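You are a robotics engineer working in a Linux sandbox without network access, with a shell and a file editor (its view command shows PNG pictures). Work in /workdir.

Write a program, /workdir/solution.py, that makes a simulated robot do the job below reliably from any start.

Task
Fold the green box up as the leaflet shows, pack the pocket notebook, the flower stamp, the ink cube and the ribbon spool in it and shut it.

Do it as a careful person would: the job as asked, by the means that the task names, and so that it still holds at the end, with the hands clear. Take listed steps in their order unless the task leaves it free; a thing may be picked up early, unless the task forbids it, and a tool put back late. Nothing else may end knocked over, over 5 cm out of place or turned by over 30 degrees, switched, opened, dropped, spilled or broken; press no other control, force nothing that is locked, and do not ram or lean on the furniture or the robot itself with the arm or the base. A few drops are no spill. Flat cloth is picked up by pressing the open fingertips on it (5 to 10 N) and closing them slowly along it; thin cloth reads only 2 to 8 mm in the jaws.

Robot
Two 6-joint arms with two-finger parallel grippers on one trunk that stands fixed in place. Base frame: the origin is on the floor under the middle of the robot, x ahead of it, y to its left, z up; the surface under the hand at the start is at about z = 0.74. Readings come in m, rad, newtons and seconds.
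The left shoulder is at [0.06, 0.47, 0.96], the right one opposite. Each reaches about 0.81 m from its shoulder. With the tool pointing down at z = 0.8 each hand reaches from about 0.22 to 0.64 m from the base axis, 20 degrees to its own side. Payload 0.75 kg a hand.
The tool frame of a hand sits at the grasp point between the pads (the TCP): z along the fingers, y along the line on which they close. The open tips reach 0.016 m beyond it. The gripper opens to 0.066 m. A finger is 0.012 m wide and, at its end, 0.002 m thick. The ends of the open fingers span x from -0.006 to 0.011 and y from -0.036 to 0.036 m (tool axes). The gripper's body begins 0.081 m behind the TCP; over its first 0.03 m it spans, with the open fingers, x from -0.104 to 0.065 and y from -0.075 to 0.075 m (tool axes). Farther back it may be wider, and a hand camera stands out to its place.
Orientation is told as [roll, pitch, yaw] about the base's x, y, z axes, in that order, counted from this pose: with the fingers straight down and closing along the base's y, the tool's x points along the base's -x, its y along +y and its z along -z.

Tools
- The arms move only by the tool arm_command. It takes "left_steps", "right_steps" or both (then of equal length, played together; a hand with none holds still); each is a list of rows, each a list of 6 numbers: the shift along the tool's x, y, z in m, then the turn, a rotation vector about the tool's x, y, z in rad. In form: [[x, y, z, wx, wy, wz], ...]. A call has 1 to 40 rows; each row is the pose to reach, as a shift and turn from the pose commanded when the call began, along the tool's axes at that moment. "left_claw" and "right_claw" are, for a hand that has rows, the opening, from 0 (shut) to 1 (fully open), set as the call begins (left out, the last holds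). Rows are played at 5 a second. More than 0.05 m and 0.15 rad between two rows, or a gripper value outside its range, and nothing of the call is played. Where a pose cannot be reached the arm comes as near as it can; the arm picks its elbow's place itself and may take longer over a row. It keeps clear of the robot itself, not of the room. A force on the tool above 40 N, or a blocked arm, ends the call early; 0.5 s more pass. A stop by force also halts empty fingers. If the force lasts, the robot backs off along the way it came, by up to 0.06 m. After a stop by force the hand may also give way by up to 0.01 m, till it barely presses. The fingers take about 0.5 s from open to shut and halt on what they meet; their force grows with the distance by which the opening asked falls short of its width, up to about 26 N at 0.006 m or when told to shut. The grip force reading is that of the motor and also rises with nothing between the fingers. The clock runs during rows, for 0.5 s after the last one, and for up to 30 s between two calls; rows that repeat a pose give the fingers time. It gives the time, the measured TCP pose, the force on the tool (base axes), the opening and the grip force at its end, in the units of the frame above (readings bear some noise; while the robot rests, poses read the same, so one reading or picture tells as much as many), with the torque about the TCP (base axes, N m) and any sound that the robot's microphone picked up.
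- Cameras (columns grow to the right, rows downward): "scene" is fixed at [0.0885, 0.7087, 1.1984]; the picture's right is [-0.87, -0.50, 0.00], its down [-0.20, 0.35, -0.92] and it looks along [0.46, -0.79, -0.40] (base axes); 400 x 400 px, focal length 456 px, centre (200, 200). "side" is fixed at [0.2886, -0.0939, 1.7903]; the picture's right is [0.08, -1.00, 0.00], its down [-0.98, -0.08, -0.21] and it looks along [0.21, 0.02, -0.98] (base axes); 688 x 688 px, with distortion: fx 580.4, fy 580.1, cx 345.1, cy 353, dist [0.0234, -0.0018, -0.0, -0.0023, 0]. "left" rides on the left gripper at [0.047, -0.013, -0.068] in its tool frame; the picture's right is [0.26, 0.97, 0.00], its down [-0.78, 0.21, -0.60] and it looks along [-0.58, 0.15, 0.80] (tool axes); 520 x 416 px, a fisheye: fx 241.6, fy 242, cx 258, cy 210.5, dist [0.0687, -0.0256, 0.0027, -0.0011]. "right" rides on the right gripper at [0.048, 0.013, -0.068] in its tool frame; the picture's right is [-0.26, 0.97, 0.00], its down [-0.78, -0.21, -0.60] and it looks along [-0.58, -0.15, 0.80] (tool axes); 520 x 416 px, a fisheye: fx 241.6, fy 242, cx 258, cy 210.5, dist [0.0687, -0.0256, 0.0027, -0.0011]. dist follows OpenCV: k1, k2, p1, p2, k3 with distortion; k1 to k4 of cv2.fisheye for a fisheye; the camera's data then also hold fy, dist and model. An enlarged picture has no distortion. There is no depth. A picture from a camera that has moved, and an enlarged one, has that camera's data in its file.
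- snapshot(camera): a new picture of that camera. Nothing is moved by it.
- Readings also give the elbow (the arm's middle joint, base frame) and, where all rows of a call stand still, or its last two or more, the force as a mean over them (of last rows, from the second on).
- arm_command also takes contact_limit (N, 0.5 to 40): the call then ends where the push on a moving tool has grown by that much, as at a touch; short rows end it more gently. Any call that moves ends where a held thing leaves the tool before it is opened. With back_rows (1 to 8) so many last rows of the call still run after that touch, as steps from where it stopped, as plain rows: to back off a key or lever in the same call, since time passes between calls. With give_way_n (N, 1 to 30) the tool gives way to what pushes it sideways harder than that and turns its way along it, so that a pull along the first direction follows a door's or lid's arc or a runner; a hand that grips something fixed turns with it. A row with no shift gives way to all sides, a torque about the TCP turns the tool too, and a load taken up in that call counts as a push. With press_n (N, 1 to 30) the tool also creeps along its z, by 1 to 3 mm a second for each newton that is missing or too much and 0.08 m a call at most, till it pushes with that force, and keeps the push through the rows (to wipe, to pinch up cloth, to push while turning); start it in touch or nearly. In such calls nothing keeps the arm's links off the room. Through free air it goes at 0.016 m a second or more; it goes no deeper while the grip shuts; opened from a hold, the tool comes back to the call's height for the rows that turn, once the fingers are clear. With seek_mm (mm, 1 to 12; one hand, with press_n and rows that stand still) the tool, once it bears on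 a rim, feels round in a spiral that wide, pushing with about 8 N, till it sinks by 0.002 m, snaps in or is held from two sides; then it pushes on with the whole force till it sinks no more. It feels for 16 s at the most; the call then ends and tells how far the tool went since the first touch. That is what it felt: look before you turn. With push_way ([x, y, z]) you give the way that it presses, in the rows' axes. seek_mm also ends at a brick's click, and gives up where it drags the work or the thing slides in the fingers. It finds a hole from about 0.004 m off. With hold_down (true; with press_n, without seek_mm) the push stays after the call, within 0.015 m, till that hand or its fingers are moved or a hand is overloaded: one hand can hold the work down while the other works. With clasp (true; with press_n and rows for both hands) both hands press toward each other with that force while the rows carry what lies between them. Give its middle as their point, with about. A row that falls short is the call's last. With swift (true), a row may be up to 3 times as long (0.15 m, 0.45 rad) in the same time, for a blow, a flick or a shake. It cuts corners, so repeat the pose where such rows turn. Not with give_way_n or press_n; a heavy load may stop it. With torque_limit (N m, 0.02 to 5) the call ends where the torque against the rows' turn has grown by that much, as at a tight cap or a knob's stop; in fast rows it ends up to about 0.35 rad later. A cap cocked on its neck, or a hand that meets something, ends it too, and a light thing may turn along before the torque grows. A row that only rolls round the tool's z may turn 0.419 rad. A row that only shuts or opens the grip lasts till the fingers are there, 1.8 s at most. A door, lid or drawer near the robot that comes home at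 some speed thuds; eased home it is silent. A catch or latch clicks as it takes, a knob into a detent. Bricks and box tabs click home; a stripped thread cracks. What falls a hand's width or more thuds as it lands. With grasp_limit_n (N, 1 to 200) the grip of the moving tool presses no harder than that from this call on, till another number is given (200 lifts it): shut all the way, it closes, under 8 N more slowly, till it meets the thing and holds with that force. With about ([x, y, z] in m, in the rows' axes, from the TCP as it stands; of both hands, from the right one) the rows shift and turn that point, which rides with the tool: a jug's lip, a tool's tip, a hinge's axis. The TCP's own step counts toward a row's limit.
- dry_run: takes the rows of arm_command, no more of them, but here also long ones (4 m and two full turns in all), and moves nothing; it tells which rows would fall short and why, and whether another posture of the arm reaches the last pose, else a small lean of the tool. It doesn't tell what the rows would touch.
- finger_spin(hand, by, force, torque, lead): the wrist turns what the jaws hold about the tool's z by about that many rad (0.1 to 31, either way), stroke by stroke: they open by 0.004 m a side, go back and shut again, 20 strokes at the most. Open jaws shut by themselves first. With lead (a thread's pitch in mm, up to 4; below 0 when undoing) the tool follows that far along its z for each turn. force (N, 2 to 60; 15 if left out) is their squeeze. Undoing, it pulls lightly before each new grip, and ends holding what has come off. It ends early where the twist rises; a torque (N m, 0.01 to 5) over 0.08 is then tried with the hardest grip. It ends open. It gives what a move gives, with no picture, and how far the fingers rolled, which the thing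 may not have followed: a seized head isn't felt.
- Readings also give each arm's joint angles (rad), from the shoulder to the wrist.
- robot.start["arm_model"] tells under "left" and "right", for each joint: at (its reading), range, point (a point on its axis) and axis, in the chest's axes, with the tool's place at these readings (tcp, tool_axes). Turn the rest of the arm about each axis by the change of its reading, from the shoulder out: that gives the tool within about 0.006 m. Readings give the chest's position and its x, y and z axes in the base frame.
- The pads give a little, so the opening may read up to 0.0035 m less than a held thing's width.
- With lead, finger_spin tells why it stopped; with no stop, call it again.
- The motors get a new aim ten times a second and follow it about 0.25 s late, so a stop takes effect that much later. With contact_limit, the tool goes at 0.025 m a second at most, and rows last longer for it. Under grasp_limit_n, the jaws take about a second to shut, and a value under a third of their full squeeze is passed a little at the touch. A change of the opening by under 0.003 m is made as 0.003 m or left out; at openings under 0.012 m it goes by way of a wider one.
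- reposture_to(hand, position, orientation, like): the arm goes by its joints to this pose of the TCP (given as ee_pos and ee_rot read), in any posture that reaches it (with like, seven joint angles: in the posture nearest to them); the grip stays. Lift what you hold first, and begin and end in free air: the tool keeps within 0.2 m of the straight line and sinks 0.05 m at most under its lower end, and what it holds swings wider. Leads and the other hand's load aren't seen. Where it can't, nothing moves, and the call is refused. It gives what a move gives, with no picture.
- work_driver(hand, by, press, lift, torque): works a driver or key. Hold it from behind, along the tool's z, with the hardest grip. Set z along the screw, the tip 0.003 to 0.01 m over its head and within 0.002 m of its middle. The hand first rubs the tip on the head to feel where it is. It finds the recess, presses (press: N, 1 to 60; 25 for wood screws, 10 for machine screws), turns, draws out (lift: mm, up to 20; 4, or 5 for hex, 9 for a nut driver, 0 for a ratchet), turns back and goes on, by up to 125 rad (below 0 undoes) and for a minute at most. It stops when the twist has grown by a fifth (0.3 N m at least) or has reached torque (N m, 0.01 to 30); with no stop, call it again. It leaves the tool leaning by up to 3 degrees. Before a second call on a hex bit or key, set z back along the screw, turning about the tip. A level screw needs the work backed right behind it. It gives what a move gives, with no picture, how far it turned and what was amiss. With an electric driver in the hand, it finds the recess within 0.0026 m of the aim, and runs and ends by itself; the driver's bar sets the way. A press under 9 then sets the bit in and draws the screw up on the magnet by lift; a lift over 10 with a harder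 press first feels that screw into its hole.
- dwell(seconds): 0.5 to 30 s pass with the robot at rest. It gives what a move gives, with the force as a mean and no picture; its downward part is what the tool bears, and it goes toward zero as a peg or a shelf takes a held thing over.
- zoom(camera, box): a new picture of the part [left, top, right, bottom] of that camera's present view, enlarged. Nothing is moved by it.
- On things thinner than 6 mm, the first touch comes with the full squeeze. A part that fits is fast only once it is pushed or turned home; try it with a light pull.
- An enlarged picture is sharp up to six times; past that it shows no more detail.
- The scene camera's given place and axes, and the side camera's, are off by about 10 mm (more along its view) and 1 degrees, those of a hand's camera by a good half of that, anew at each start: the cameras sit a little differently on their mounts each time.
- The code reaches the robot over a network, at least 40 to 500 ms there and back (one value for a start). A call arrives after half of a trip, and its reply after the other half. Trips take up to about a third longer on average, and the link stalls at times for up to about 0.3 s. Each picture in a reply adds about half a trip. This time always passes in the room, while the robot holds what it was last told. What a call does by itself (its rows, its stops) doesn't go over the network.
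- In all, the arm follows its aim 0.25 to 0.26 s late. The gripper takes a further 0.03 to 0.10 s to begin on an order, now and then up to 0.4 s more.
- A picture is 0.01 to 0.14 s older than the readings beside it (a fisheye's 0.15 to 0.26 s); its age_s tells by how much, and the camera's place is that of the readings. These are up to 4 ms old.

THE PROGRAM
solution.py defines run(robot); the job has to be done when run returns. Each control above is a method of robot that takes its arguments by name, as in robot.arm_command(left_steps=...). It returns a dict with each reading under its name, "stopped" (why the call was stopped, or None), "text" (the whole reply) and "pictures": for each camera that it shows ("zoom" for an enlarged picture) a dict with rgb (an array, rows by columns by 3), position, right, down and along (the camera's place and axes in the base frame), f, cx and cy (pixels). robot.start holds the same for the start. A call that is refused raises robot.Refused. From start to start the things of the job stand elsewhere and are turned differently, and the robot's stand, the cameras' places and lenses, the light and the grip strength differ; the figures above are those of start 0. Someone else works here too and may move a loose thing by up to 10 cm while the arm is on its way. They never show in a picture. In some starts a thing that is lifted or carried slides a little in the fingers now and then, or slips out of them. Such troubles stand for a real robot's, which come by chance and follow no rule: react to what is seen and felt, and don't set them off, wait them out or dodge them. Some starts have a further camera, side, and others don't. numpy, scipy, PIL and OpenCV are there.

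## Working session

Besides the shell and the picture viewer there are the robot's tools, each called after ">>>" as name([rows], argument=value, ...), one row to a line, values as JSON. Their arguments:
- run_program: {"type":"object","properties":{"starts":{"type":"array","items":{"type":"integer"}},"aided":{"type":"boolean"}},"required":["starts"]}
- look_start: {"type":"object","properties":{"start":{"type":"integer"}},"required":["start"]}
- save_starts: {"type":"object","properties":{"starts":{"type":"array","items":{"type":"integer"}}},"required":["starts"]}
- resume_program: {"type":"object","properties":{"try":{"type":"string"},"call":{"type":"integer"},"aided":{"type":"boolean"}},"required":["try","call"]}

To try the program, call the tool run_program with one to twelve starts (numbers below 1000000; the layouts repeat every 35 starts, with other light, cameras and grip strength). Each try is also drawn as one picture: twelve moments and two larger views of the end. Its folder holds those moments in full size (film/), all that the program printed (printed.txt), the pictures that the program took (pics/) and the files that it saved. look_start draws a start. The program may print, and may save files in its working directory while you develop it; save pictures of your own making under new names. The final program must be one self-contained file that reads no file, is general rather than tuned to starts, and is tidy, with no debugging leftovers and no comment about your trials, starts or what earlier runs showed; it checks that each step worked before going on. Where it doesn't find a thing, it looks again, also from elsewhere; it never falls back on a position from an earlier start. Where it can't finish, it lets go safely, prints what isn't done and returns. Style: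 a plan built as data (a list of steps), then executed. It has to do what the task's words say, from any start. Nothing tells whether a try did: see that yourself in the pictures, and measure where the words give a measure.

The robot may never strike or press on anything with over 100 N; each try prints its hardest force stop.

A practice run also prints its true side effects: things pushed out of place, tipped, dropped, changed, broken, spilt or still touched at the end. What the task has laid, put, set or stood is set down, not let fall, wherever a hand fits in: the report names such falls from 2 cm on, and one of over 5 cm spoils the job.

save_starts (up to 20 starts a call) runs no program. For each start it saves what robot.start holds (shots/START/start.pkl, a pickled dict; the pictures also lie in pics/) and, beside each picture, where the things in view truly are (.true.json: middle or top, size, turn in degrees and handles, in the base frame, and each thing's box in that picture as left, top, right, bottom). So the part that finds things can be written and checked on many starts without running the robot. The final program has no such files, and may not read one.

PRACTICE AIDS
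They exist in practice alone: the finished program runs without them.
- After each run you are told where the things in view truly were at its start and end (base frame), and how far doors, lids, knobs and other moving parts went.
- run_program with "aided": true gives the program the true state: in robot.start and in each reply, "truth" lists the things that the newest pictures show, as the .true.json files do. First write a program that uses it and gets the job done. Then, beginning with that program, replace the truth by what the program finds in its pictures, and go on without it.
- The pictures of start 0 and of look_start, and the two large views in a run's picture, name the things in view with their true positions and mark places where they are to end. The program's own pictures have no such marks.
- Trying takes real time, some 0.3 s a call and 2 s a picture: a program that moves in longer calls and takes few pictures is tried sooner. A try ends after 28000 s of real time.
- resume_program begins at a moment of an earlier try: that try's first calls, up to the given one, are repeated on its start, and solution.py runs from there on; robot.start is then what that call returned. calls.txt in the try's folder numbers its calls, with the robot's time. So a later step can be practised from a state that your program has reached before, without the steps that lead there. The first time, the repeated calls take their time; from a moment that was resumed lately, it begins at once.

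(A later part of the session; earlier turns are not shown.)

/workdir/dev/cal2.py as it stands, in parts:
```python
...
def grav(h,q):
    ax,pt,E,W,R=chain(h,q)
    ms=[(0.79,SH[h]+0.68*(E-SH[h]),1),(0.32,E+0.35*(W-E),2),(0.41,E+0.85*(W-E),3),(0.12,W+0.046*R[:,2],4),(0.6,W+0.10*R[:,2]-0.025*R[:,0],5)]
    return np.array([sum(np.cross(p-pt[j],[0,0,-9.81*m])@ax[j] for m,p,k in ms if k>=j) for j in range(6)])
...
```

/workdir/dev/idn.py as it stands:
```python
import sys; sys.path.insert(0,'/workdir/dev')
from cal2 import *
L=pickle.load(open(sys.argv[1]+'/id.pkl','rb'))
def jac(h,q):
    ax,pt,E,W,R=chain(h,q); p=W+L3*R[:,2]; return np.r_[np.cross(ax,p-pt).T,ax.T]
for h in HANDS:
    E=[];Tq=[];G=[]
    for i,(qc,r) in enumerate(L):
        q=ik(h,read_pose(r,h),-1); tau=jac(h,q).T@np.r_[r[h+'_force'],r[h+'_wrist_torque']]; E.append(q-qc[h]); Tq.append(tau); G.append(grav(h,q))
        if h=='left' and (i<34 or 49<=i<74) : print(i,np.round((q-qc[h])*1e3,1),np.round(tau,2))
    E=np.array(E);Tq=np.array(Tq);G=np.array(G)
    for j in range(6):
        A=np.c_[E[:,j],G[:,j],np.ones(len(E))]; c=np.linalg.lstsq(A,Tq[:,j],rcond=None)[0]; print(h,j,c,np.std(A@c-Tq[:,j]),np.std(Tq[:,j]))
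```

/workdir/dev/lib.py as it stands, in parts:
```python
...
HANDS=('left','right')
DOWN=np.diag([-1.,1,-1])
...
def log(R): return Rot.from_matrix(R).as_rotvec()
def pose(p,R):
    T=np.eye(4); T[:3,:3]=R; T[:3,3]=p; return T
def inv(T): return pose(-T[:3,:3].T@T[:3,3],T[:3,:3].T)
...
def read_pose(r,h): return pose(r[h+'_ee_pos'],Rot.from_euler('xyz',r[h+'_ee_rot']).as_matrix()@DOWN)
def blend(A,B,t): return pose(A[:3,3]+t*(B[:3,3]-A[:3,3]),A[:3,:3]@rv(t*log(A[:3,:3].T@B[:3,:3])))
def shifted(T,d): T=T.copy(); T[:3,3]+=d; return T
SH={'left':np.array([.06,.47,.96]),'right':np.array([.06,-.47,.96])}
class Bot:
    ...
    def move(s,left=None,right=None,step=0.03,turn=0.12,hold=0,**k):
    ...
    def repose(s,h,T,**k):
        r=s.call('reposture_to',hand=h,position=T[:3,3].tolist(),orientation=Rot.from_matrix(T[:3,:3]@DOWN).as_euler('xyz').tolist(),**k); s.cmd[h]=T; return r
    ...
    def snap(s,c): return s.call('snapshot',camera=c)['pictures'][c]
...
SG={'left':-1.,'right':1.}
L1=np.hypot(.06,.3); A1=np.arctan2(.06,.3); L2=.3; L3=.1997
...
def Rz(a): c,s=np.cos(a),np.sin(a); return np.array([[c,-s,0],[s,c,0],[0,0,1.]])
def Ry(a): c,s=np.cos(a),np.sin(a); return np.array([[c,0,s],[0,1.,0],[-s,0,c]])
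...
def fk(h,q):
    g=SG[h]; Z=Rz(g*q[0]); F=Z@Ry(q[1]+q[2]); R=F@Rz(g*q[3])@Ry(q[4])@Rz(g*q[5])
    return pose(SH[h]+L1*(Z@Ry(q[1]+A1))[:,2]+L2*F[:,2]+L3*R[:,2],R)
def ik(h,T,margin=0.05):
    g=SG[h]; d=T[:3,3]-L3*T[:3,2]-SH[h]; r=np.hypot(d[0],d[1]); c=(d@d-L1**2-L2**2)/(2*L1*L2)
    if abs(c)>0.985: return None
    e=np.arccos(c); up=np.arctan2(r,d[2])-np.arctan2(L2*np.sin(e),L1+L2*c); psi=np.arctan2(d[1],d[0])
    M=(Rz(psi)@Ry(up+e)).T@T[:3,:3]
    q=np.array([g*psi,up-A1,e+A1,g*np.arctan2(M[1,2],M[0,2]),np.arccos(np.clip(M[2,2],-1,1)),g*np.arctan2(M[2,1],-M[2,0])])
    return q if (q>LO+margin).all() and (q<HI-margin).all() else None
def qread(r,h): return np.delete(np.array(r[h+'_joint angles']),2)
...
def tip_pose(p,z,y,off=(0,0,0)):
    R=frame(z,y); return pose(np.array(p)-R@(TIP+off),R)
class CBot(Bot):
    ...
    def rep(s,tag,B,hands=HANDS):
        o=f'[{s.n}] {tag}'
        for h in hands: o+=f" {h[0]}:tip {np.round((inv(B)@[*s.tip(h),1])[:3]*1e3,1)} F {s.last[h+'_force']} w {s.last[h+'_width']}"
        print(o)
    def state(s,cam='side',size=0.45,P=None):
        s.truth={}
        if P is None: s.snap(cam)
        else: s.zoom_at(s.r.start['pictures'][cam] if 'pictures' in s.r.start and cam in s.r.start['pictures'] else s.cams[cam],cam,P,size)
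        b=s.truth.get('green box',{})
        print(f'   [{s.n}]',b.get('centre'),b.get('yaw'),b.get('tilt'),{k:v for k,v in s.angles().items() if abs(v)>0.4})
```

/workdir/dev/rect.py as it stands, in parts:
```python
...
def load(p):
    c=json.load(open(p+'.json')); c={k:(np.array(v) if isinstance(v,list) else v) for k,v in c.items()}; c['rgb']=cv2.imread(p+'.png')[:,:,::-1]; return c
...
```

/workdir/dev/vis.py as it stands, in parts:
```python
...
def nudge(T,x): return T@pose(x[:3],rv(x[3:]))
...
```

```bash
cd /workdir; python3 dev/idn.py runs/007_start0
```

```text
0 [-5.4 -4.5 -2.7 12.1  7.8 -3.5] [ 0.44 -1.8  -1.19  0.15 -0.14 -0.05]
1 [-2.4 -4.  -0.5 11.3  0.8 -4.8] [-0.34 -0.97  0.   -0.2   0.26 -0.05]
2 [-5.5 -5.3  0.4 16.3 -2.3 -8.9] [-0.38 -1.95 -1.91 -0.03 -0.76 -0.07]
3 [-2.9 -4.  -5.8  7.4  1.1 -0.6] [ 0.22 -1.83 -1.39  0.14 -0.47 -0.03]
4 [-5.3 -8.2 -0.4 15.7 -2.5 -6.5] [ 0.38 -1.4  -0.89  0.17 -0.27 -0.03]
5 [-6.1 -1.8 -6.1 14.3  7.  -9. ] [-0.31 -1.17 -0.46 -0.16 -0.07 -0.06]
6 [-4.  -5.5  0.7 13.1  0.3 -7.6] [ 0.23 -1.22  0.14 -0.01  0.44 -0.04]
7 [-2.4  4.3 11.  18.2  5.1 -5. ] [ 0.21  1.72  2.98 -0.19  1.74  0.03]
8 [-2.1 13.6 14.2 19.6  3.6 -5.5] [-0.39  2.33  2.39 -0.31  1.08  0.01]
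9 [-2.2 22.8  6.2 15.3  7.9 -2. ] [ 0.33  2.84  2.08 -0.05  0.5   0.05]
10 [-4.4 27.   8.7 18.8  7.3 -4.1] [-0.07  2.35  0.82 -0.07 -0.13  0.04]
11 [-1.5 24.9 15.1 18.1  2.2 -2.8] [ 0.08  2.77  1.54 -0.03  0.26  0.05]
12 [-1.6 27.2 10.2 18.1  4.3 -3.3] [0.41 2.89 1.79 0.05 0.37 0.07]
13 [-3.2 28.5  7.5 21.3  6.1 -6.9] [-0.    2.58  1.2   0.01 -0.03  0.08]
14 [-4.1 29.3  6.6 22.5  8.3 -6.7] [0.27 3.13 1.89 0.02 0.38 0.07]
15 [-2.4 27.5  7.6 15.4  4.8 -2.7] [ 0.18  1.88  0.52  0.05 -0.15  0.02]
16 [-2.2 28.1  7.7 20.3  7.6 -4.9] [ 0.74  2.39  0.84  0.23 -0.08  0.07]
17 [-2.1 27.   4.  13.4  5.5 -3.4] [-0.61  1.44 -0.92 -0.06 -1.17  0.04]
18 [-3.1 28.7  4.7 14.9  7.8 -4.6] [-0.03  1.96 -0.07  0.03 -0.64  0.02]
19 [-4.6 19.6 -6.5  7.5  1.  -3.3] [-0.48 -1.02 -3.58 -0.06 -2.58 -0.08]
20 [-4.9  9.5 -4.2 13.7 -1.5 -1.3] [ 0.08 -1.11 -2.56  0.07 -1.68 -0.07]
21 [-5.3 -0.8 -5.8 11.8  3.3 -8.6] [ 0.   -1.77 -1.83  0.   -0.93 -0.09]
22 [-4.2 -3.4 -2.5 10.7 -3.4 -7.8] [-0.45 -2.13 -1.8  -0.08 -0.71 -0.05]
23 [-3.6 -2.2 -2.6 10.8 -2.6 -5.6] [ 0.37 -1.88 -2.15  0.19 -0.99 -0.07]
24 [-5.  -4.9  1.5 15.1 -7.2 -6.9] [-0.38 -2.14 -1.94 -0.03 -0.76 -0.06]
25 [-8.1 21.3 19.7 20.1 -9.2 -5.3] [-0.21  2.82  1.05  0.05 -0.42  0.  ]
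26 [-7.3 20.3 19.1 17.9 -8.8 -4.1] [ 0.28  2.29  0.5   0.19 -0.6   0.01]
27 [ -4.9  15.8   6.7  12.8 -10.5  -6.9] [ 0.22 -0.05 -3.65  0.05 -3.06 -0.01]
28 [-5.4 16.2  5.8 14.5 -8.5 -7.9] [-0.01 -0.11 -3.57 -0.06 -2.98 -0.05]
29 [ -1.   -6.7  -2.1   5.2   5.3 -11.8] [ 0.06 -1.29 -1.69  0.3  -0.58 -0.03]
30 [-0.6 -4.9 -0.5  9.   2.8 -9.1] [-0.02 -1.69 -1.8   0.28 -0.49 -0.04]
31 [-2.2 -2.   7.8 22.6  3.5 -6.1] [-0.02  0.43  3.04 -0.04  2.28  0.09]
32 [-1.9 -2.1  9.1 20.1 -0.7 -9.2] [-0.11  0.35  2.43 -0.03  1.88  0.09]
33 [-4.5  9.2 13.6 21.5 -8.4 -3.9] [-0.23  1.27  1.76 -0.04  0.69  0.02]
49 [-2.8 19.4 -6.6 24.4 -3.2 -2.3] [ 0.97 -0.04 -2.74  0.05 -1.79  0.05]
50 [ -6.3   9.7  -3.6  15.5 -11.7 -10.1] [ 0.56 -0.27 -1.86 -0.2  -1.31 -0.03]
51 [ -9.   -0.6  -3.1  17.4  -9.6 -12.4] [-0.14 -1.24 -1.73 -0.56 -0.62 -0.04]
52 [-6.6 -3.8 -1.6 12.7 -9.4 -7.3] [-0.21 -1.06 -1.45 -0.53 -0.56 -0.05]
53 [-6.7 -4.8 -0.8 14.8 -9.4 -9.1] [ 0.04 -1.13 -1.67 -0.41 -0.66 -0.02]
54 [ -5.8  -4.9   0.3  15.5  -9.6 -10.1] [ 0.15 -0.69 -0.41 -0.14 -0.08 -0.05]
55 [ -6.3  -5.9  -2.5  11.5 -10.7  -7.9] [ 0.08 -1.25 -1.63 -0.46 -0.59 -0.07]
56 [ -2.6   4.4   7.1  22.1  -0.  -11.3] [0.22 0.36 0.91 0.42 0.61 0.03]
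57 [-0.3 13.5  8.9 20.3  1.  -0.6] [-0.33  1.48  2.13  0.43  0.56  0.02]
58 [-0.3 16.3 12.3 19.  -2.9 -3.9] [0.13 1.47 1.38 0.48 0.25 0.02]
59 [-5.5 15.6 11.9 20.5 -4.1 -9.4] [-0.29  1.41  1.57  0.29  0.34  0.01]
60 [ -2.9  15.   12.8  22.   -3.7 -10. ] [ 0.34  1.18  0.07  0.31 -0.4   0.02]
61 [-1.5 13.  19.3 20.2 -7.  -5.3] [ 0.31  1.46  0.84  0.47 -0.06  0.04]
62 [-3.7 14.7 15.3 18.6 -5.9 -2. ] [0.13 1.86 1.62 0.56 0.1  0.07]
63 [ -7.5  17.   12.7  27.4  -2.2 -12.5] [-0.03  1.53  1.55  0.53  0.27  0.09]
64 [ -7.4  14.7  15.5  26.6  -5.  -12.5] [0.05 1.9  1.55 0.45 0.2  0.01]
65 [ -9.8  17.1  12.4  27.3  -2.2 -14.2] [ 0.19  2.09  1.22  0.49 -0.06  0.06]
66 [ -9.1  12.9  18.4  22.9  -7.4 -12.6] [0.13 1.66 1.17 0.47 0.09 0.06]
67 [-6.8 15.3 15.  26.9 -1.9 -5.1] [0.22 1.73 1.32 0.49 0.08 0.06]
68 [-8.9  4.9  5.5 20.  -9.5 -7.9] [ 0.46  0.25 -0.17  0.09 -0.48 -0.03]
69 [ -9.5  -5.    3.5  13.3 -12.  -12.9] [-0.1  -1.25 -1.83 -0.5  -0.76 -0.02]
70 [-10.7  -5.5   1.1  20.3 -11.3 -14.1] [ 0.11 -1.38 -1.49 -0.34 -0.45 -0.03]
71 [-7.2 -3.6  1.3 16.  -9.4 -9.1] [ 0.   -1.18 -1.21 -0.28 -0.36  0.03]
72 [-10.2  -5.3   2.2  20.8 -12.8 -10.1] [ 0.12 -1.24 -0.91 -0.23 -0.18 -0.02]
73 [ -7.2  -5.    3.2  18.5  -8.1 -10.8] [-0.24 -0.54  0.48 -0.12  0.44 -0.02]
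left 0 [-26.9379  -0.      -0.0844] 0.37381804773657307 0.3808892491725037
left 1 [96.7351 -0.1393  0.4468] 0.9315172429650592 1.4451667298847863
left 2 [193.3709  -0.0195  -1.1818] 1.2544958211750565 1.9266950406351129
left 3 [18.7255 -0.3142 -0.2695] 0.24538867145894266 0.2620735933287004
left 4 [39.642  -1.9368  0.2704] 1.0921442865513795 1.112822600447317
left 5 [ 2.1429 -0.4171  0.02  ] 0.045289901511833326 0.04842955636174352
right 0 [11.8379  0.     -0.026 ] 0.554052711736286 0.5548329923660896
right 1 [ 8.356  -0.0234  0.4839] 0.8735793260186627 0.8788878482175922
right 2 [279.2567   0.9439  -3.8297] 1.4540375088641795 2.601619858709682
right 3 [ 6.7665 -0.1029 -0.0644] 0.1864530421224811 0.18981261001668867
right 4 [272.1005  -8.4302   1.5727] 1.4881488777865552 1.858040345790148
right 5 [ 7.3753 -0.7133  0.0303] 0.04719504862140805 0.05739109895235674
```

```bash
cd /workdir; cat > dev/idn.py <<'E'
import sys; sys.path.insert(0,'/workdir/dev')
from cal2 import *
L=pickle.load(open(sys.argv[1]+'/id.pkl','rb')); st=pickle.load(open('shots/0/start.pkl','rb'))
for h in HANDS:
    D=np.array([np.r_[(E:=inv(fk(h,qread(r,h)))@read_pose(r,h))[:3,3],log(E[:3,:3])] for q,r in L]); print('pose vs fk(joints)',D.mean(0),D.std(0))
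    Q=np.array([qread(r,h) for q,r in L]); QC=np.array([q[h] for q,r in L]); G=np.array([grav(h,q) for q in Q])
    dq=np.diff(Q,axis=0,prepend=Q[:1]); mov=np.abs(dq)>0.007; sg=np.sign(dq); T0=read_pose(st,h)
    def qc(x): return np.array([ik(h,nudge(T0,x)@inv(T0)@fk(h,q),-1) for q in QC])
    def f(x,show=False):
        e=Q-qc(x); o=[]
        for j in range(6):
            m=mov[:,j]; A=np.c_[G[m,j],-sg[m,j],-sg[m,j]*np.abs(G[m,j])]; c=np.linalg.lstsq(A,e[m,j],rcond=None)[0]; r=A@c-e[m,j]; o+=list(r)
            if show: print(h,j,'sag/Nm, band0, band/Nm',c*1e3,'res',r.std()*1e3,m.sum())
        return np.array(o)
    s=least_squares(f,np.zeros(6)); print(s.x); f(s.x,True)
    print(ik(h,nudge(T0,s.x))-qread(st,h), grav(h,qread(st,h)))
    if h=='left':
        e=Q-qc(s.x)
        for i in list(range(4,11))+list(range(25,41)): print(i,np.round(e[i]*1e3,1),np.round(dq[i],3))
E
python3 dev/idn.py runs/007_start0
```

```text
pose vs fk(joints) [ 0.0003 -0.0001 -0.0002 -0.0001 -0.0008 -0.0008] [0.0003 0.0004 0.0003 0.001  0.0012 0.001 ]
[ 0.0003  0.0008 -0.0072  0.0169 -0.0079 -0.0001]
left 0 sag/Nm, band0, band/Nm [0.     1.2584 0.    ] res 1.7874513241526437 70
left 1 sag/Nm, band0, band/Nm [2.8272 3.0129 1.4323] res 2.0992202523901144 52
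left 2 sag/Nm, band0, band/Nm [ 1.1555 18.6597 -3.4779] res 3.4669191748601147 58
left 3 sag/Nm, band0, band/Nm [22.8589  2.6487  1.9166] res 3.3770814237893436 59
left 4 sag/Nm, band0, band/Nm [10.2882  3.1796  1.4107] res 3.061520301190005 57
left 5 sag/Nm, band0, band/Nm [15.6983  0.234  28.0948] res 3.212485504662808 64
[ 0.0003 -0.0161  0.0009  0.0014 -0.0024  0.0005] [ 0.      6.6305  3.5112  0.1276  0.0606 -0.0022]
4 [-2.7  2.   1.8  1.3 -2.2 -1.5] [0.009 0.005 0.019 0.018 0.003 0.006]
5 [-3.9  9.  -6.  -3.4  7.7 -1.6] [0.009 0.017 0.002 0.005 0.02  0.01 ]
6 [-2.2  5.1  1.1  0.9  0.6 -2.6] [0.012 0.006 0.017 0.014 0.003 0.009]
7 [-0.9 15.  11.   3.6  5.7  0.4] [-0.009  0.     0.    -0.007 -0.005 -0.007]
8 [-0.7 25.  13.8  4.3  4.8 -0.5] [-0.01   0.    -0.007 -0.009 -0.011 -0.011]
9 [ 0.5 32.9  6.7  0.1  8.   2.6] [-0.009 -0.002 -0.017 -0.014 -0.007 -0.007]
10 [-1.2 37.9  9.5  4.8 10.1  0.7] [-0.012 -0.005 -0.007 -0.005 -0.008 -0.012]
25 [-3.2 32.7 19.1  4.9 -5.7 -1.8] [ 0.038 -0.021 -0.117 -0.285  0.185  0.248]
26 [-3.2 30.7 18.1  2.9 -5.7  0.2] [ 0.    -0.002 -0.001 -0.002  0.     0.002]
27 [-2.5 28.4  5.1 -0.2 -6.2 -1. ] [ 0.068 -0.05   0.193  0.091  0.03  -0.225]
28 [-2.5 28.4  7.1 -0.2 -6.2 -1. ] [0.    0.    0.002 0.    0.    0.   ]
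29 [  0.8   6.3  -4.7 -11.7   8.   -4.4] [-0.068  0.049  0.068  0.473 -0.089  0.061]
30 [ 0.8  6.3  0.3 -6.7  2.  -3.4] [ 0.     0.     0.005  0.005 -0.006  0.001]
31 [-1.6  8.4  7.9  7.2  4.4 -0.9] [-0.04   0.104 -0.012 -0.359 -0.068 -0.195]
32 [-1.6  8.4  7.9  3.2  2.4 -0.9] [ 0.     0.     0.    -0.004 -0.002  0.   ]
33 [-2.4 18.4 13.2  5.1 -6.8  1.9] [-0.122  0.    -0.038 -0.069  0.173 -0.155]
34 [-2.4 17.4 13.2  5.1 -6.8  1.9] [ 0.    -0.001  0.     0.     0.     0.   ]
35 [-1.  37.3 12.7 -3.   4.5 -5.1] [ 0.094 -0.109 -0.208  0.199 -0.335  0.361]
36 [-1.  36.3 12.7 -3.   2.5 -5.1] [ 0.    -0.001  0.     0.    -0.002  0.   ]
37 [-2.1 13.3 -5.1  1.7  1.  -2.7] [ 0.013  0.129  0.103 -0.091  0.192  0.197]
38 [-2.1 13.3 -5.1  1.7  1.  -2.7] [0. 0. 0. 0. 0. 0.]
39 [ 1.7 38.3 -3.7 -3.3  7.5  2.1] [-0.004 -0.019  0.065  0.302 -0.295 -0.157]
40 [ 1.7 38.3 -2.7 -0.3  7.5  2.1] [0.    0.    0.001 0.003 0.    0.   ]
pose vs fk(joints) [ 0.0003  0.0001 -0.0002 -0.0001 -0.0008  0.0007] [0.0003 0.0004 0.0004 0.0008 0.0012 0.001 ]
[-0.0002  0.0005 -0.0059 -0.0115 -0.0115 -0.0012]
right 0 sag/Nm, band0, band/Nm [0.     1.1649 0.    ] res 1.4610607023097382 65
right 1 sag/Nm, band0, band/Nm [ 2.6095 -0.9435  1.9891] res 1.9312367528112269 54
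right 2 sag/Nm, band0, band/Nm [ 1.4486 13.6678 -1.9877] res 2.7607001946735927 58
right 3 sag/Nm, band0, band/Nm [22.9587  2.0049  6.8589] res 2.953187592747411 59
right 4 sag/Nm, band0, band/Nm [ 8.4825  4.0809 -4.3262] res 2.6632818332449224 58
right 5 sag/Nm, band0, band/Nm [ 23.6772   2.6768 -16.4661] res 3.096350353407928 57
[ 0.0005 -0.0117 -0.0038  0.0015 -0.0006 -0.0008] [ 0.      5.8088  3.5722  0.0968  0.1008 -0.0015]
```

```bash
cd /workdir; cat >> dev/lib.py <<'E'
def chain(h,q):
    g=SG[h]; Z=Rz(g*q[0]); F=Z@Ry(q[1]+q[2]); G=F@Rz(g*q[3]); R=G@Ry(q[4])@Rz(g*q[5])
    E=SH[h]+L1*(Z@Ry(q[1]+A1))[:,2]; W=E+L2*F[:,2]
    ax=np.array([[0,0,g],Z[:,1],Z[:,1],g*F[:,2],G[:,1],g*R[:,2]]); pt=np.array([SH[h],SH[h],E,W,W,W])
    return ax,pt,E,W,R
def grav(h,q):
    ax,pt,E,W,R=chain(h,q)
    m=np.array([.79,.32,.41,.12,.6]); P=np.array([SH[h]+0.68*(E-SH[h]),E+0.35*(W-E),E+0.85*(W-E),W+0.046*R[:,2],W+0.10*R[:,2]-0.025*R[:,0]])
    d=P[None]-pt[:,None]; t=9.81*m*(ax[:,1:2]*d[...,0]-ax[:,0:1]*d[...,1])
    return (t*(np.arange(1,6)[None]>=np.arange(6)[:,None])).sum(1)
def jacv(h,q):
    ax,pt,E,W,R=chain(h,q); return np.cross(ax,W+(L3+.016)*R[:,2]-pt).T
SAG=np.array([0,2.7,1.3,23,9,20])*1e-3; BAND=np.array([1.2,1.0,7,2.7,3.3,2.2])*1e-3; BANDG=np.array([0,1.7,0,0,0,0])*1e-3
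COMP=np.array([8,4,4,23,9,20])*1e-3
STD=('clock','left','right','chest')
class JBot(CBot):
    def __init__(s,robot,cal,state=None):
        super().__init__(robot,cal); s.log=[]; s.saved={}
        s.q={h:qread(robot.start,h) for h in HANDS}; s.dir={h:np.zeros(6) for h in HANDS}; s.trim={h:np.zeros(6) for h in HANDS}; s.F={h:np.zeros(3) for h in HANDS}
        s.cams=robot.start.get('pictures')
        if state: s.__dict__.update(state)
    def save(s,name):
        pickle.dump({k:getattr(s,k) for k in ('q','dir','trim','F','cmd','n','cams')},open(f'state_{name}.pkl','wb')); print('SAVED',name,s.n)
    def call(s,name,**k):
        r=super().call(name,**k)
        ex=[l for l in r['text'].split('\n') if not l.startswith(STD)]
        if ex and name not in('zoom','snapshot'): print('  TEXT',s.n,ex)
        return r
    def true(s,h,q=None):
        c=s.cal[h]; return c['base']@fk(h,(qread(s.last,h) if q is None else q)+c['dq'])@c['tool']
    def joints(s,h,T):
        c=s.cal[h]; q=ik(h,inv(c['base'])@T@inv(c['tool']),-1)
        assert q is not None,('unreachable',h,T)
        return q-c['dq']
    def sync(s,h,T):
        q=s.joints(h,T); s.repose(h,fk(h,q-SAG*grav(h,q))); s.q[h]=q; s.dir[h]=np.zeros(6); s.trim[h]=np.zeros(6); s.F[h]=np.zeros(3)
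    def aim(s,h,q,F):
        g=grav(h,q); s.dir[h]=np.clip(s.dir[h]+(q-s.q[h])/0.003,-1,1); s.q[h]=q
        return fk(h,q-SAG*g+(BAND+BANDG*np.abs(g))*s.dir[h]+s.trim[h]+COMP*(jacv(h,q).T@F))
    def play(s,Q,F={},**k):
        rows={}
        for h,qs in Q.items():
            F1=np.array(F.get(h,s.F[h]),float); n=len(qs); rows[h]=[s.aim(h,q,s.F[h]+(F1-s.F[h])*min(1,(i+1)/min(n,3))) for i,q in enumerate(qs)]; s.F[h]=F1
        r=s.move(**rows,step=0.049,turn=0.148,**k)
        for h in Q: s.log.append((h,s.q[h],ik(h,s.cmd[h],-1),qread(s.last,h),s.dir[h],s.F[h],s.last[h+'_force'],s.last[h+'_wrist_torque']))
        return r
    def go(s,left=None,right=None,F={},step=0.012,turn=0.07,**k):
        goals={h:(g if isinstance(g,list) else [g]) for h,g in (('left',left),('right',right)) if g is not None}
        Q={h:[] for h in goals}; prev={h:s.true(h,s.q[h]) for h in goals}
        for i in range(max(map(len,goals.values()))):
            nx={h:g[min(i,len(g)-1)] for h,g in goals.items()}
            n=max(1,*[int(np.ceil(max(np.linalg.norm(nx[h][:3,3]-prev[h][:3,3])/step,np.linalg.norm(log(prev[h][:3,:3].T@nx[h][:3,:3]))/turn))) for h in goals])
            for h in goals: Q[h]+=[s.joints(h,blend(prev[h],nx[h],(j+1)/n)) for j in range(n)]
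            prev=nx
        return s.play(Q,F,**k)
    def fly(s,left=None,right=None,**k):
        g={h:s.joints(h,T) for h,T in (('left',left),('right',right)) if T is not None}
        n=max(int(np.abs(q-s.q[h]).max()/0.09)+1 for h,q in g.items())
        return s.play({h:[s.q[h]+(q-s.q[h])*(i+1)/n for i in range(n)] for h,q in g.items()},{h:np.zeros(3) for h in g},**k)
    def settle(s,h,n=3,tol=0.0012):
        for i in range(n):
            e=s.q[h]-qread(s.last,h)
            if np.linalg.norm(jacv(h,s.q[h])@e)<tol: break
            s.dir[h]=np.where(np.abs(e)>0.002,np.sign(e),s.dir[h]); s.trim[h]=s.trim[h]+0.7*e*(np.abs(e)>0.001); s.play({h:[s.q[h]]*2})
    def claw(s,h,w,rows=4,**k): return s.play({h:[s.q[h]]*rows},**{h+'_claw':float(np.clip(w/0.066,0,1))},**k)
E
cat > solution.py <<'E'
import sys
sys.path.insert(0,'/workdir/dev')
from lib import *
def run(robot):
    cal=pickle.load(open('/workdir/dev/cal0.pkl','rb')); B=shifted(cal['B'],[0,0,-0.0029]); b=JBot(robot,cal)
    def tp(p,z,y,off=(0,0,0)): return B@tip_pose(np.array(p)/1e3,z,y,off)
    st=lambda:b.state('scene',0.2,B[:3,3]+[-0.09,0,0.02])
    R=['right']; h='right'
    def P(z,th,w=66): 
        M=Ry(np.radians(th)); return tp([-76,-20,z],M@[0,0.15,-1],M@[1,0,0],(0,w/2e3,0))
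    b.sync('left',pose([0.3,0.35,1.03],DOWN)); b.sync('right',P(120,-2)); print(b.q[h]-qread(b.last,h))
    b.go(right=P(15,-2)); b.rep('above',B,R); b.settle(h); b.rep('settled',B,R)
    b.go(right=P(3,-2),step=0.004); b.rep('down',B,R)
    b.go(right=P(3,-2),F={h:[0,0,-8]},hold=2); b.rep('press',B,R); st(); b.save('pressed')
    b.claw(h,0,8,grasp_limit_n=4); b.rep('pinch',B,R); st()
    for th in (3,8,14,20,28,36):
        b.go(right=P(3,th,b.last['right_width']*1e3),turn=0.03); b.rep(f'roll {th}',B,R); st()
    b.claw(h,0.066); st()
    b.go(right=P(60,30),F={h:[0,0,0]}); st()
    pickle.dump(b.log,open('log.pkl','wb'))
E
```

```text
(no output)
```

>>> run_program(starts=[0], aided=true)

```text
start 0: the program ran to its end; ended at 29 s after 24 calls; force stops 1, the hardest at 40 N; side effects: none; picture: runs/008_start0/film.png
truly, at the start (base frame, m): green box middle [0.487, -0.109, 0.741], turned -1.0 degrees; pocket notebook middle [0.627, 0.297, 0.748], turned -35.0 degrees; green box inside top [0.487, -0.107, 0.743], turned -1.0 degrees; flower stamp middle [0.43, 0.277, 0.75], turned 10.0 degrees; ink cube middle [0.37, -0.438, 0.75], turned -88.0 degrees; ribbon spool middle [0.558, -0.429, 0.749], turned -169.0 degrees; green box left front ear middle [0.376, -0.215, 0.741], turned to -0.0 degrees (shut 90.0, open 0.0); green box left side middle [0.377, -0.108, 0.741], turned to 0.0 degrees (shut 90.0, open 0.0); green box front wall middle [0.486, -0.214, 0.741], turned to -0.0 degrees (shut 90.0, open 0.0); green box wall top middle [0.486, -0.241, 0.741], turned to -0.0 degrees (shut 90.0, open 0.0); green box inner wall middle [0.485, -0.268, 0.741], turned to 0.0 degrees (shut 90.0, open 0.0); green box left lid wing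 middle [0.39, 0.101, 0.741], turned to 0.0 degrees (shut 90.0, open 0.0); green box left back ear middle [0.379, -0.003, 0.741], turned to 0.0 degrees (shut 90.0, open 0.0); green box back wall middle [0.489, -0.004, 0.741], turned to -0.0 degrees (shut 90.0, open 0.0); green box right front ear middle [0.596, -0.218, 0.741], turned to -0.0 degrees (shut 90.0, open 0.0); green box lid middle [0.49, 0.096, 0.741], turned to 0.0 degrees (shut 90.0, open 0.0)
truly, at the end (base frame, m): green box middle [0.496, -0.101, 0.741], turned -1.0 degrees; pocket notebook middle [0.627, 0.297, 0.748], turned -35.0 degrees; green box inside top [0.496, -0.1, 0.743], turned -1.0 degrees; flower stamp middle [0.43, 0.277, 0.75], turned 10.0 degrees; ink cube middle [0.37, -0.438, 0.75], turned -88.0 degrees; ribbon spool middle [0.558, -0.429, 0.749], turned -169.0 degrees; green box left side middle [0.386, -0.1, 0.742], turned to 0.8 degrees (shut 90.0, open 0.0); green box left front ear middle [0.384, -0.207, 0.742], turned to 0.5 degrees (shut 90.0, open 0.0); green box front wall middle [0.494, -0.207, 0.742], turned to 0.8 degrees (shut 90.0, open 0.0); green box left back ear middle [0.388, 0.005, 0.742], turned to 0.7 degrees (shut 90.0, open 0.0); green box wall top middle [0.494, -0.233, 0.742], turned to 0.0 degrees (shut 90.0, open 0.0); green box inner wall middle [0.493, -0.26, 0.743], turned to 0.0 degrees (shut 90.0, open 0.0); green box back wall middle [0.498, 0.004, 0.742], turned to 0.2 degrees (shut 90.0, open 0.0); green box right side middle [0.606, -0.103, 0.742], turned to 0.1 degrees (shut 90.0, open 0.0); green box right front ear middle [0.604, -0.211, 0.742], turned to 0.3 degrees (shut 90.0, open 0.0); green box left lid wing middle [0.399, 0.109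, 0.742], turned to 0.3 degrees (shut 90.0, open 0.0)
truly, parts that move: green box left front ear turns from 90 (shut) to 0 (open) degrees: -0 at the start, -0 to 0.5 on the way, 0.5 at the end; green box left side turns from 90 (shut) to 0 (open) degrees: 0 at the start, 0 to 12.8 on the way, 0.8 at the end; green box front wall turns from 90 (shut) to 0 (open) degrees: -0 at the start, -0 to 0.8 on the way, 0.8 at the end; green box wall top turns from 90 (shut) to 0 (open) degrees: -0 at the start, -0 to -0 on the way, 0 at the end; green box inner wall turns from 90 (shut) to 0 (open) degrees: 0 at the start, 0 to 0 on the way, 0 at the end; green box left lid wing turns from 90 (shut) to 0 (open) degrees: 0 at the start, 0 to 0.3 on the way, 0.3 at the end; green box left back ear turns from 90 (shut) to 0 (open) degrees: 0 at the start, 0 to 0.7 on the way, 0.7 at the end; green box back wall turns from 90 (shut) to 0 (open) degrees: -0 at the start, -0 to 0.3 on the way, 0.2 at the end
[ 0.0026  0.0144  0.0028  0.0065 -0.0012  0.0061]
[3] above r:tip [-108.9  -20.6   14. ] F [2.4, 1.8, 3.7] w 0.066
[3] settled r:tip [-108.9  -20.6   14. ] F [2.4, 1.8, 3.7] w 0.066
[4] down r:tip [-109.3  -20.9    1.7] F [1.6, 1.6, 5.3] w 0.066
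[5] press r:tip [-108.8  -21.     1.7] F [2.4, 1.7, 15.5] w 0.066
   [6] [0.487, -0.109, 0.741] -1.0 0 {}
SAVED pressed 6
[7] pinch r:tip [-107.3  -21.6    1.8] F [2.3, 1.2, 12.8] w 0.0566
   [8] [0.485, -0.109, 0.741] -1.0 0 {}
[9] roll 3 r:tip [-106.5  -21.2    4.3] F [-10.2, -8.9, 16.8] w 0.0562
   [10] [0.485, -0.109, 0.741] -1.0 0 {'left side': 6.8}
[11] roll 8 r:tip [-106.   -20.7    7.2] F [-10.0, -7.6, 16.5] w 0.056
   [12] [0.486, -0.109, 0.741] -1.0 0 {'left side': 12.8}
[13] roll 14 r:tip [-100.3  -21.9    7.8] F [-3.3, -2.1, 7.8] w 0.0358
   [14] [0.482, -0.11, 0.741] -1.0 0 {}
[15] roll 20 r:tip [-94.4 -22.6   4.8] F [-4.9, -4.0, 6.8] w 0.0088
   [16] [0.475, -0.112, 0.742] -2.0 0 {}
[17] roll 28 r:tip [-88.2 -20.    3.1] F [-13.3, -8.1, 14.0] w 0.0
   [18] [0.479, -0.109, 0.741] -2.0 0 {}
[19] roll 36 r:tip [-85.2 -18.4   2.8] F [-16.3, -8.9, 16.3] w 0.0
   [20] [0.482, -0.107, 0.741] -2.0 0 {}
  TEXT 21 ['stops so far: 1, the hardest at 40 N', 'stopped in row 1 (right hand): the force on the tool passed its limit at 40 N (the readings are from after the stop); the commanded pose is now the measured one']
STOPPED stopped in row 1 (right hand): the force on the tool passed its limit at 40 N (the readings are from after the stop); the commanded pose is now the measured one
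   [22] [0.495, -0.101, 0.741] -1.0 0 {'left side': 0.8, 'left front ear': 0.5, 'front wall': 0.8, 'left back ear': 0.7, 'right back ear': 0.5}
  TEXT 23 ['stops so far: 1, the hardest at 40 N']
   [24] [0.496, -0.101, 0.741] -1.0 0 {'left side': 0.8, 'left front ear': 0.5, 'front wall': 0.8, 'left back ear': 0.7}
```

```bash
cd /workdir; cat > dev/head.py <<'E'
from lib import *
def begin(robot,state=None):
    cal=pickle.load(open('/workdir/dev/cal0.pkl','rb')); B=shifted(cal['B'],[0,0,-0.0029])
    b=JBot(robot,cal,pickle.load(open('/workdir/runs/'+state,'rb')) if state else None); b.B=B
    return b,B
def tpB(B,p,z,y,off=(0,0,0)): return B@tip_pose(np.array(p)/1e3,z,y,off)
E
cat > solution.py <<'E'
import sys
sys.path.insert(0,'/workdir/dev')
from head import *
def run(robot):
    b,B=begin(robot,'008_start0/state_pressed.pkl')
    st=lambda:b.state('scene',0.2,B[:3,3]+[-0.09,0,0.02])
    R=['right']; h='right'
    def P(z,th,w=66): 
        M=Ry(np.radians(th)); return tpB(B,[-76-(66-w)/2,-20,z],M@[0,0.15,-1],M@[1,0,0],(0,w/2e3,0))
    b.go(right=P(3,-2),F={h:[0,0,-11]},hold=1)
    b.claw(h,0,4,grasp_limit_n=10); b.rep('pinch',B,R); w=b.last['right_width']*1e3
    b.go(right=[P(3+t*.04,t,w) for t in (10,20,30,40)],turn=0.1); b.rep(f'roll',B,R); st()
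    b.go(right=shifted(P(3,40,w),[-0.002,0,0.002]),F={h:[0,0,0]},right_claw=1); st()
    b.go(right=shifted(P(3,40,w),[-0.03,0,0.03])); st()
    b.go(right=P(80,20)); st()
    b.call('dwell',seconds=10); st()
E
```

```text
(no output)
```

>>> resume_program(try="008_start0", call=6, aided=true)

```text
start 0: the program ran to its end; ended at 34 s after 12 calls; force stops 0; side effects: none; picture: runs/009_start0/film.png
truly, at the start (base frame, m): green box middle [0.487, -0.109, 0.741], turned -1.0 degrees; pocket notebook middle [0.627, 0.297, 0.748], turned -35.0 degrees; green box inside top [0.487, -0.107, 0.743], turned -1.0 degrees; flower stamp middle [0.43, 0.277, 0.75], turned 10.0 degrees; ink cube middle [0.37, -0.438, 0.75], turned -88.0 degrees; ribbon spool middle [0.558, -0.429, 0.749], turned -169.0 degrees; green box left front ear middle [0.376, -0.215, 0.741], turned to -0.0 degrees (shut 90.0, open 0.0); green box left side middle [0.377, -0.108, 0.741], turned to 0.0 degrees (shut 90.0, open 0.0); green box front wall middle [0.486, -0.214, 0.741], turned to -0.0 degrees (shut 90.0, open 0.0); green box wall top middle [0.486, -0.241, 0.741], turned to -0.0 degrees (shut 90.0, open 0.0); green box inner wall middle [0.485, -0.268, 0.741], turned to 0.0 degrees (shut 90.0, open 0.0); green box left lid wing middle [0.39, 0.101, 0.741], turned to 0.0 degrees (shut 90.0, open 0.0); green box left back ear middle [0.379, -0.003, 0.741], turned to 0.0 degrees (shut 90.0, open 0.0); green box back wall middle [0.489, -0.004, 0.741], turned to -0.0 degrees (shut 90.0, open 0.0); green box right front ear middle [0.596, -0.218, 0.741], turned to -0.0 degrees (shut 90.0, open 0.0); green box lid middle [0.49, 0.096, 0.741], turned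 to 0.0 degrees (shut 90.0, open 0.0)
truly, at the end (base frame, m): green box middle [0.487, -0.108, 0.741], turned -1.0 degrees; pocket notebook middle [0.627, 0.297, 0.748], turned -35.0 degrees; green box inside top [0.487, -0.106, 0.743], turned -1.0 degrees; flower stamp middle [0.43, 0.277, 0.75], turned 10.0 degrees; ink cube middle [0.37, -0.438, 0.75], turned -88.0 degrees; ribbon spool middle [0.558, -0.429, 0.749], turned -169.0 degrees; green box left side middle [0.378, -0.106, 0.746], turned to 10.3 degrees (shut 90.0, open 0.0); green box left front ear middle [0.376, -0.213, 0.746], turned to 0.0 degrees (shut 90.0, open 0.0); green box front wall middle [0.485, -0.213, 0.742], turned to 0.2 degrees (shut 90.0, open 0.0); green box left back ear middle [0.38, -0.001, 0.746], turned to 0.0 degrees (shut 90.0, open 0.0); green box wall top middle [0.485, -0.24, 0.742], turned to -0.0 degrees (shut 90.0, open 0.0); green box inner wall middle [0.484, -0.266, 0.742], turned to -0.0 degrees (shut 90.0, open 0.0); green box back wall middle [0.489, -0.002, 0.741], turned to 0.0 degrees (shut 90.0, open 0.0); green box right side middle [0.598, -0.11, 0.741], turned to -0.0 degrees (shut 90.0, open 0.0); green box right front ear middle [0.595, -0.217, 0.742], turned to 0.0 degrees (shut 90.0, open 0.0); green box left lid wing middle [0.391, 0.102, 0.742], turned to 0.0 degrees (shut 90.0, open 0.0)
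truly, parts that move: green box left front ear turns from 90 (shut) to 0 (open) degrees: -0 at the start, -0 to -0 on the way, 0 at the end; green box left side turns from 90 (shut) to 0 (open) degrees: 0 at the start, 0 to 10.3 on the way, 10.3 at the end; green box front wall turns from 90 (shut) to 0 (open) degrees: -0 at the start, -0 to 0.2 on the way, 0.2 at the end; green box wall top turns from 90 (shut) to 0 (open) degrees: -0 at the start, -0 to -0 on the way, -0 at the end; green box inner wall turns from 90 (shut) to 0 (open) degrees: 0 at the start, 0 to 0 on the way, -0 at the end; green box left lid wing turns from 90 (shut) to 0 (open) degrees: 0 at the start, 0 to 0 on the way, 0 at the end; green box left back ear turns from 90 (shut) to 0 (open) degrees: 0 at the start, 0 to 0 on the way, 0 at the end; green box back wall turns from 90 (shut) to 0 (open) degrees: -0 at the start, -0 to -0 on the way, 0 at the end
[8] pinch r:tip [-106.3  -21.4    2.3] F [0.4, -1.0, 16.6] w 0.0564
[9] roll r:tip [-101.3  -24.9   15.2] F [-7.2, -4.2, 9.0] w 0.0328
   [10] [0.478, -0.113, 0.741] -2.0 0 {'left side': 10.3}
   [12] [0.487, -0.108, 0.741] -1.0 0 {'left side': 10.3}
   [14] [0.487, -0.108, 0.741] -1.0 0 {'left side': 10.3}
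   [16] [0.487, -0.108, 0.741] -1.0 0 {'left side': 10.3}
   [18] [0.487, -0.108, 0.741] -1.0 0 {'left side': 10.3}
```

```bash
cd /workdir; cat > solution.py <<'E'
import sys
sys.path.insert(0,'/workdir/dev')
from head import *
def run(robot):
    b,B=begin(robot); b.cams=pickle.load(open('/workdir/shots/0/start.pkl','rb'))['pictures']
    st=lambda:b.state('side',0.35,B[:3,3])
    h='right'
    H=lambda z:tpB(B,[30,125,z],[0.3,-0.55,-1],[1,0.545,0])
    W=lambda x,z:tpB(B,[x,-50,z],[0.4,0.2,-1],[1,0,0.4])
    b.sync('left',H(100)); b.sync('right',W(-150,80))
    b.go(left=H(3),right=W(-145,3),right_claw=0); b.go(left=H(3),F={'left':[0,0,-10]},hold=1); b.rep('hold',B); st()
    b.go(right=W(-128,3),step=0.005); b.rep('under',B); st(); b.save('under')
    def arc(a,r=38): a=np.radians(a); return W(-86.5-r*np.cos(a)-4*np.sin(a),1.5+r*np.sin(a)-2*np.cos(a))
    for top in (30,45,60,90,110,130,150):
        b.go(right=[arc(a) for a in np.linspace(max(5,top-60),top,6)]); b.rep(f'to {top}',B,[h]); st()
        b.go(right=[arc(a) for a in np.linspace(top,max(3,top-65),6)]); b.rep('back',B,[h]); st()
    b.go(right=W(-140,80)); b.go(left=H(100),F={'left':[0,0,0]}); st()
E
```

```text
(no output)
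```

>>> resume_program(try="009_start0", call=16, aided=true)

```text
start 0: the program ran to its end; ended at 65 s after 38 calls; force stops 0; side effects: none; picture: runs/010_start0/film.png
truly, at the start (base frame, m): green box middle [0.487, -0.109, 0.741], turned -1.0 degrees; pocket notebook middle [0.627, 0.297, 0.748], turned -35.0 degrees; green box inside top [0.487, -0.107, 0.743], turned -1.0 degrees; flower stamp middle [0.43, 0.277, 0.75], turned 10.0 degrees; ink cube middle [0.37, -0.438, 0.75], turned -88.0 degrees; ribbon spool middle [0.558, -0.429, 0.749], turned -169.0 degrees; green box left front ear middle [0.376, -0.215, 0.741], turned to -0.0 degrees (shut 90.0, open 0.0); green box left side middle [0.377, -0.108, 0.741], turned to 0.0 degrees (shut 90.0, open 0.0); green box front wall middle [0.486, -0.214, 0.741], turned to -0.0 degrees (shut 90.0, open 0.0); green box wall top middle [0.486, -0.241, 0.741], turned to -0.0 degrees (shut 90.0, open 0.0); green box inner wall middle [0.485, -0.268, 0.741], turned to 0.0 degrees (shut 90.0, open 0.0); green box left lid wing middle [0.39, 0.101, 0.741], turned to 0.0 degrees (shut 90.0, open 0.0); green box left back ear middle [0.379, -0.003, 0.741], turned to 0.0 degrees (shut 90.0, open 0.0); green box back wall middle [0.489, -0.004, 0.741], turned to -0.0 degrees (shut 90.0, open 0.0); green box right front ear middle [0.596, -0.218, 0.741], turned to -0.0 degrees (shut 90.0, open 0.0); green box lid middle [0.49, 0.096, 0.741], turned to 0.0 degrees (shut 90.0, open 0.0)
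truly, at the end (base frame, m): green box middle [0.487, -0.108, 0.741], turned -1.0 degrees; pocket notebook middle [0.627, 0.297, 0.748], turned -35.0 degrees; green box inside top [0.487, -0.106, 0.743], turned -1.0 degrees; flower stamp middle [0.43, 0.277, 0.75], turned 10.0 degrees; ink cube middle [0.37, -0.438, 0.75], turned -88.0 degrees; ribbon spool middle [0.558, -0.429, 0.749], turned -169.0 degrees; green box left front ear middle [0.376, -0.213, 0.746], turned to 0.0 degrees (shut 90.0, open 0.0); green box left side middle [0.378, -0.106, 0.746], turned to 10.3 degrees (shut 90.0, open 0.0); green box back wall middle [0.489, -0.002, 0.741], turned to 0.0 degrees (shut 90.0, open 0.0); green box lid middle [0.491, 0.098, 0.741], turned to -0.0 degrees (shut 90.0, open 0.0); green box right back ear middle [0.599, -0.005, 0.742], turned to 0.6 degrees (shut 90.0, open 0.0); green box right lid wing middle [0.591, 0.099, 0.741], turned to -0.0 degrees (shut 90.0, open 0.0); green box left back ear middle [0.38, -0.001, 0.746], turned to 0.0 degrees (shut 90.0, open 0.0); green box front wall middle [0.485, -0.213, 0.742], turned to 0.2 degrees (shut 90.0, open 0.0); green box left lid wing middle [0.391, 0.102, 0.742], turned to 0.0 degrees (shut 90.0, open 0.0); green box wall top middle [0.485, -0.24, 0.742], turned to -0.0 degrees (shut 90.0, open 0.0)
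truly, parts that move: green box left front ear turns from 90 (shut) to 0 (open) degrees: -0 at the start, -0 to -0 on the way, 0 at the end; green box left side turns from 90 (shut) to 0 (open) degrees: 0 at the start, 0 to 10.3 on the way, 10.3 at the end; green box front wall turns from 90 (shut) to 0 (open) degrees: -0 at the start, -0 to 0.2 on the way, 0.2 at the end; green box wall top turns from 90 (shut) to 0 (open) degrees: -0 at the start, -0 to -0 on the way, -0 at the end; green box inner wall turns from 90 (shut) to 0 (open) degrees: 0 at the start, 0 to 0 on the way, -0 at the end; green box left lid wing turns from 90 (shut) to 0 (open) degrees: 0 at the start, 0 to 0 on the way, 0 at the end; green box left back ear turns from 90 (shut) to 0 (open) degrees: 0 at the start, 0 to 0 on the way, 0 at the end; green box back wall turns from 90 (shut) to 0 (open) degrees: -0 at the start, -0 to -0 on the way, 0 at the end
133.8  12. ] F [-0.7, -0.2, 2.3] w 0.066 r:tip [-148.3  -52.5   35.6] F [-1.6, -1.9, 2.5] w 0.018
   [5] [0.487, -0.108, 0.741] -1.0 0 {'left side': 10.3, 'right back ear': 0.6}
[6] under l:tip [ 21.2 133.6  12. ] F [-0.4, -0.1, 2.5] w 0.066 r:tip [-133.8  -56.1   33.8] F [-5.0, -5.1, 2.5] w 0.0
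   [7] [0.487, -0.108, 0.741] -1.0 0 {'left side': 10.3, 'right back ear': 0.6}
SAVED under 7
[8] to 30 r:tip [-125.7  -55.2   48.9] F [-1.3, -0.3, -6.4] w 0.0
   [9] [0.487, -0.108, 0.741] -1.0 0 {'left side': 10.3, 'right back ear': 0.6}
[10] back r:tip [-128.6  -54.6   33.5] F [1.9, 1.3, 4.0] w 0.0
   [11] [0.487, -0.108, 0.741] -1.0 0 {'left side': 10.3, 'right back ear': 0.6}
[12] to 45 r:tip [-121.7  -55.5   55.8] F [-0.6, -1.3, -7.0] w 0.0
   [13] [0.487, -0.108, 0.741] -1.0 0 {'left side': 10.3, 'right back ear': 0.6}
[14] back r:tip [-128.7  -56.2   32.7] F [1.9, 0.7, 4.3] w 0.0
   [15] [0.487, -0.108, 0.741] -1.0 0 {'left side': 10.3, 'right back ear': 0.6}
[16] to 60 r:tip [-113.7  -55.2   63. ] F [-0.1, -1.3, -6.4] w 0.0
   [17] [0.487, -0.108, 0.741] -1.0 0 {'left side': 10.3, 'right back ear': 0.6}
[18] back r:tip [-129.4  -56.5   33.2] F [1.0, 1.2, 2.3] w 0.0
   [19] [0.487, -0.108, 0.741] -1.0 0 {'left side': 10.3, 'right back ear': 0.6}
[20] to 90 r:tip [-95.6 -56.   68.7] F [-6.3, -5.8, 1.3] w 0.0
   [21] [0.487, -0.108, 0.741] -1.0 0 {'left side': 10.3, 'right back ear': 0.6}
[22] back r:tip [-126.9  -56.5   46.8] F [1.6, 1.6, 3.9] w 0.0
   [23] [0.487, -0.108, 0.741] -1.0 0 {'left side': 10.3, 'right back ear': 0.6}
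[24] to 110 r:tip [-83.2 -55.7  66.1] F [-5.8, -6.6, 1.9] w 0.0
   [25] [0.487, -0.108, 0.741] -1.0 0 {'left side': 10.3, 'right back ear': 0.6}
[26] back r:tip [-120.8  -56.1   57.3] F [2.0, 1.5, 2.8] w 0.0
   [27] [0.487, -0.108, 0.741] -1.0 0 {'left side': 10.3, 'right back ear': 0.6}
[28] to 130 r:tip [-70.3 -55.2  61. ] F [-6.9, -4.8, 2.1] w 0.0
   [29] [0.487, -0.108, 0.741] -1.0 0 {'left side': 10.3, 'right back ear': 0.6}
[30] back r:tip [-110.   -56.3   65.4] F [7.4, 7.1, -4.3] w 0.0
   [31] [0.487, -0.108, 0.741] -1.0 0 {'left side': 10.3, 'right back ear': 0.6}
[32] to 150 r:tip [-61.8 -54.9  50.7] F [-6.2, -4.9, 1.2] w 0.0
   [33] [0.487, -0.108, 0.741] -1.0 0 {'left side': 10.3, 'right back ear': 0.6}
[34] back r:tip [-97.7 -55.5  68.4] F [6.0, 6.3, -3.6] w 0.0
   [35] [0.487, -0.108, 0.741] -1.0 0 {'left side': 10.3, 'right back ear': 0.6}
   [38] [0.487, -0.108, 0.741] -1.0 0 {'left side': 10.3, 'right back ear': 0.6}
```

```bash
cd /workdir; head -5 runs/010_start0/printed.txt; cat runs/010_start0/calls.txt | head -26 | tail -12
```

```text
[4] hold l:tip [ 21.5 133.8  12. ] F [-0.7, -0.2, 2.3] w 0.066 r:tip [-148.3  -52.5   35.6] F [-1.6, -1.9, 2.5] w 0.018
   [5] [0.487, -0.108, 0.741] -1.0 0 {'left side': 10.3, 'right back ear': 0.6}
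[6] under l:tip [ 21.2 133.6  12. ] F [-0.4, -0.1, 2.5] w 0.066 r:tip [-133.8  -56.1   33.8] F [-5.0, -5.1, 2.5] w 0.0
   [7] [0.487, -0.108, 0.741] -1.0 0 {'left side': 10.3, 'right back ear': 0.6}
SAVED under 7
15 23.2 s arm_command
16 23.2 s zoom
17 25.3 s reposture_to
18 27.1 s reposture_to
19 28.9 s arm_command
20 30.0 s arm_command
21 30.1 s zoom
22 31.6 s arm_command
23 31.6 s zoom
24 33.5 s arm_command
25 33.6 s zoom
26 35.6 s arm_command
```

```bash
cd /workdir; python3 - <<'E'
s=open('dev/lib.py').read()
s=s.replace("STD=('clock','left','right','chest')","STD=('clock','chest','stops so far')+tuple(h+k for h in HANDS for k in ('_ee_','_force','_wrist','_width','_gripper','_joint','_elbow',' joints allow'))")
open('dev/lib.py','w').write(s)
E
cat > solution.py <<'E'
import sys
sys.path.insert(0,'/workdir/dev')
from head import *
def run(robot):
    b,B=begin(robot); b.cams=pickle.load(open('/workdir/shots/0/start.pkl','rb'))['pictures']
    h='right'
    H=lambda z:tpB(B,[30,125,z],[0.3,-0.55,-1],[1,0.545,0])
    W=lambda x,z:tpB(B,[x,-50,z],[0.4,0.2,-1],[1,0,0.4])
    b.sync('left',H(100)); b.sync('right',W(-150,80)); print(b.last['text'])
    T=fk(h,b.joints(h,W(-145,3))); D=inv(b.cmd[h])@T
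    r=robot.dry_run(right_steps=[[*D[:3,3],*log(D[:3,:3])]]); print(r['text'],r.keys())
    r=b.go(left=H(3),right=W(-145,3),right_claw=0); print(r['text'], r.keys()); b.snap('side'); b.snap('scene')
E
```

```text
(no output)
```

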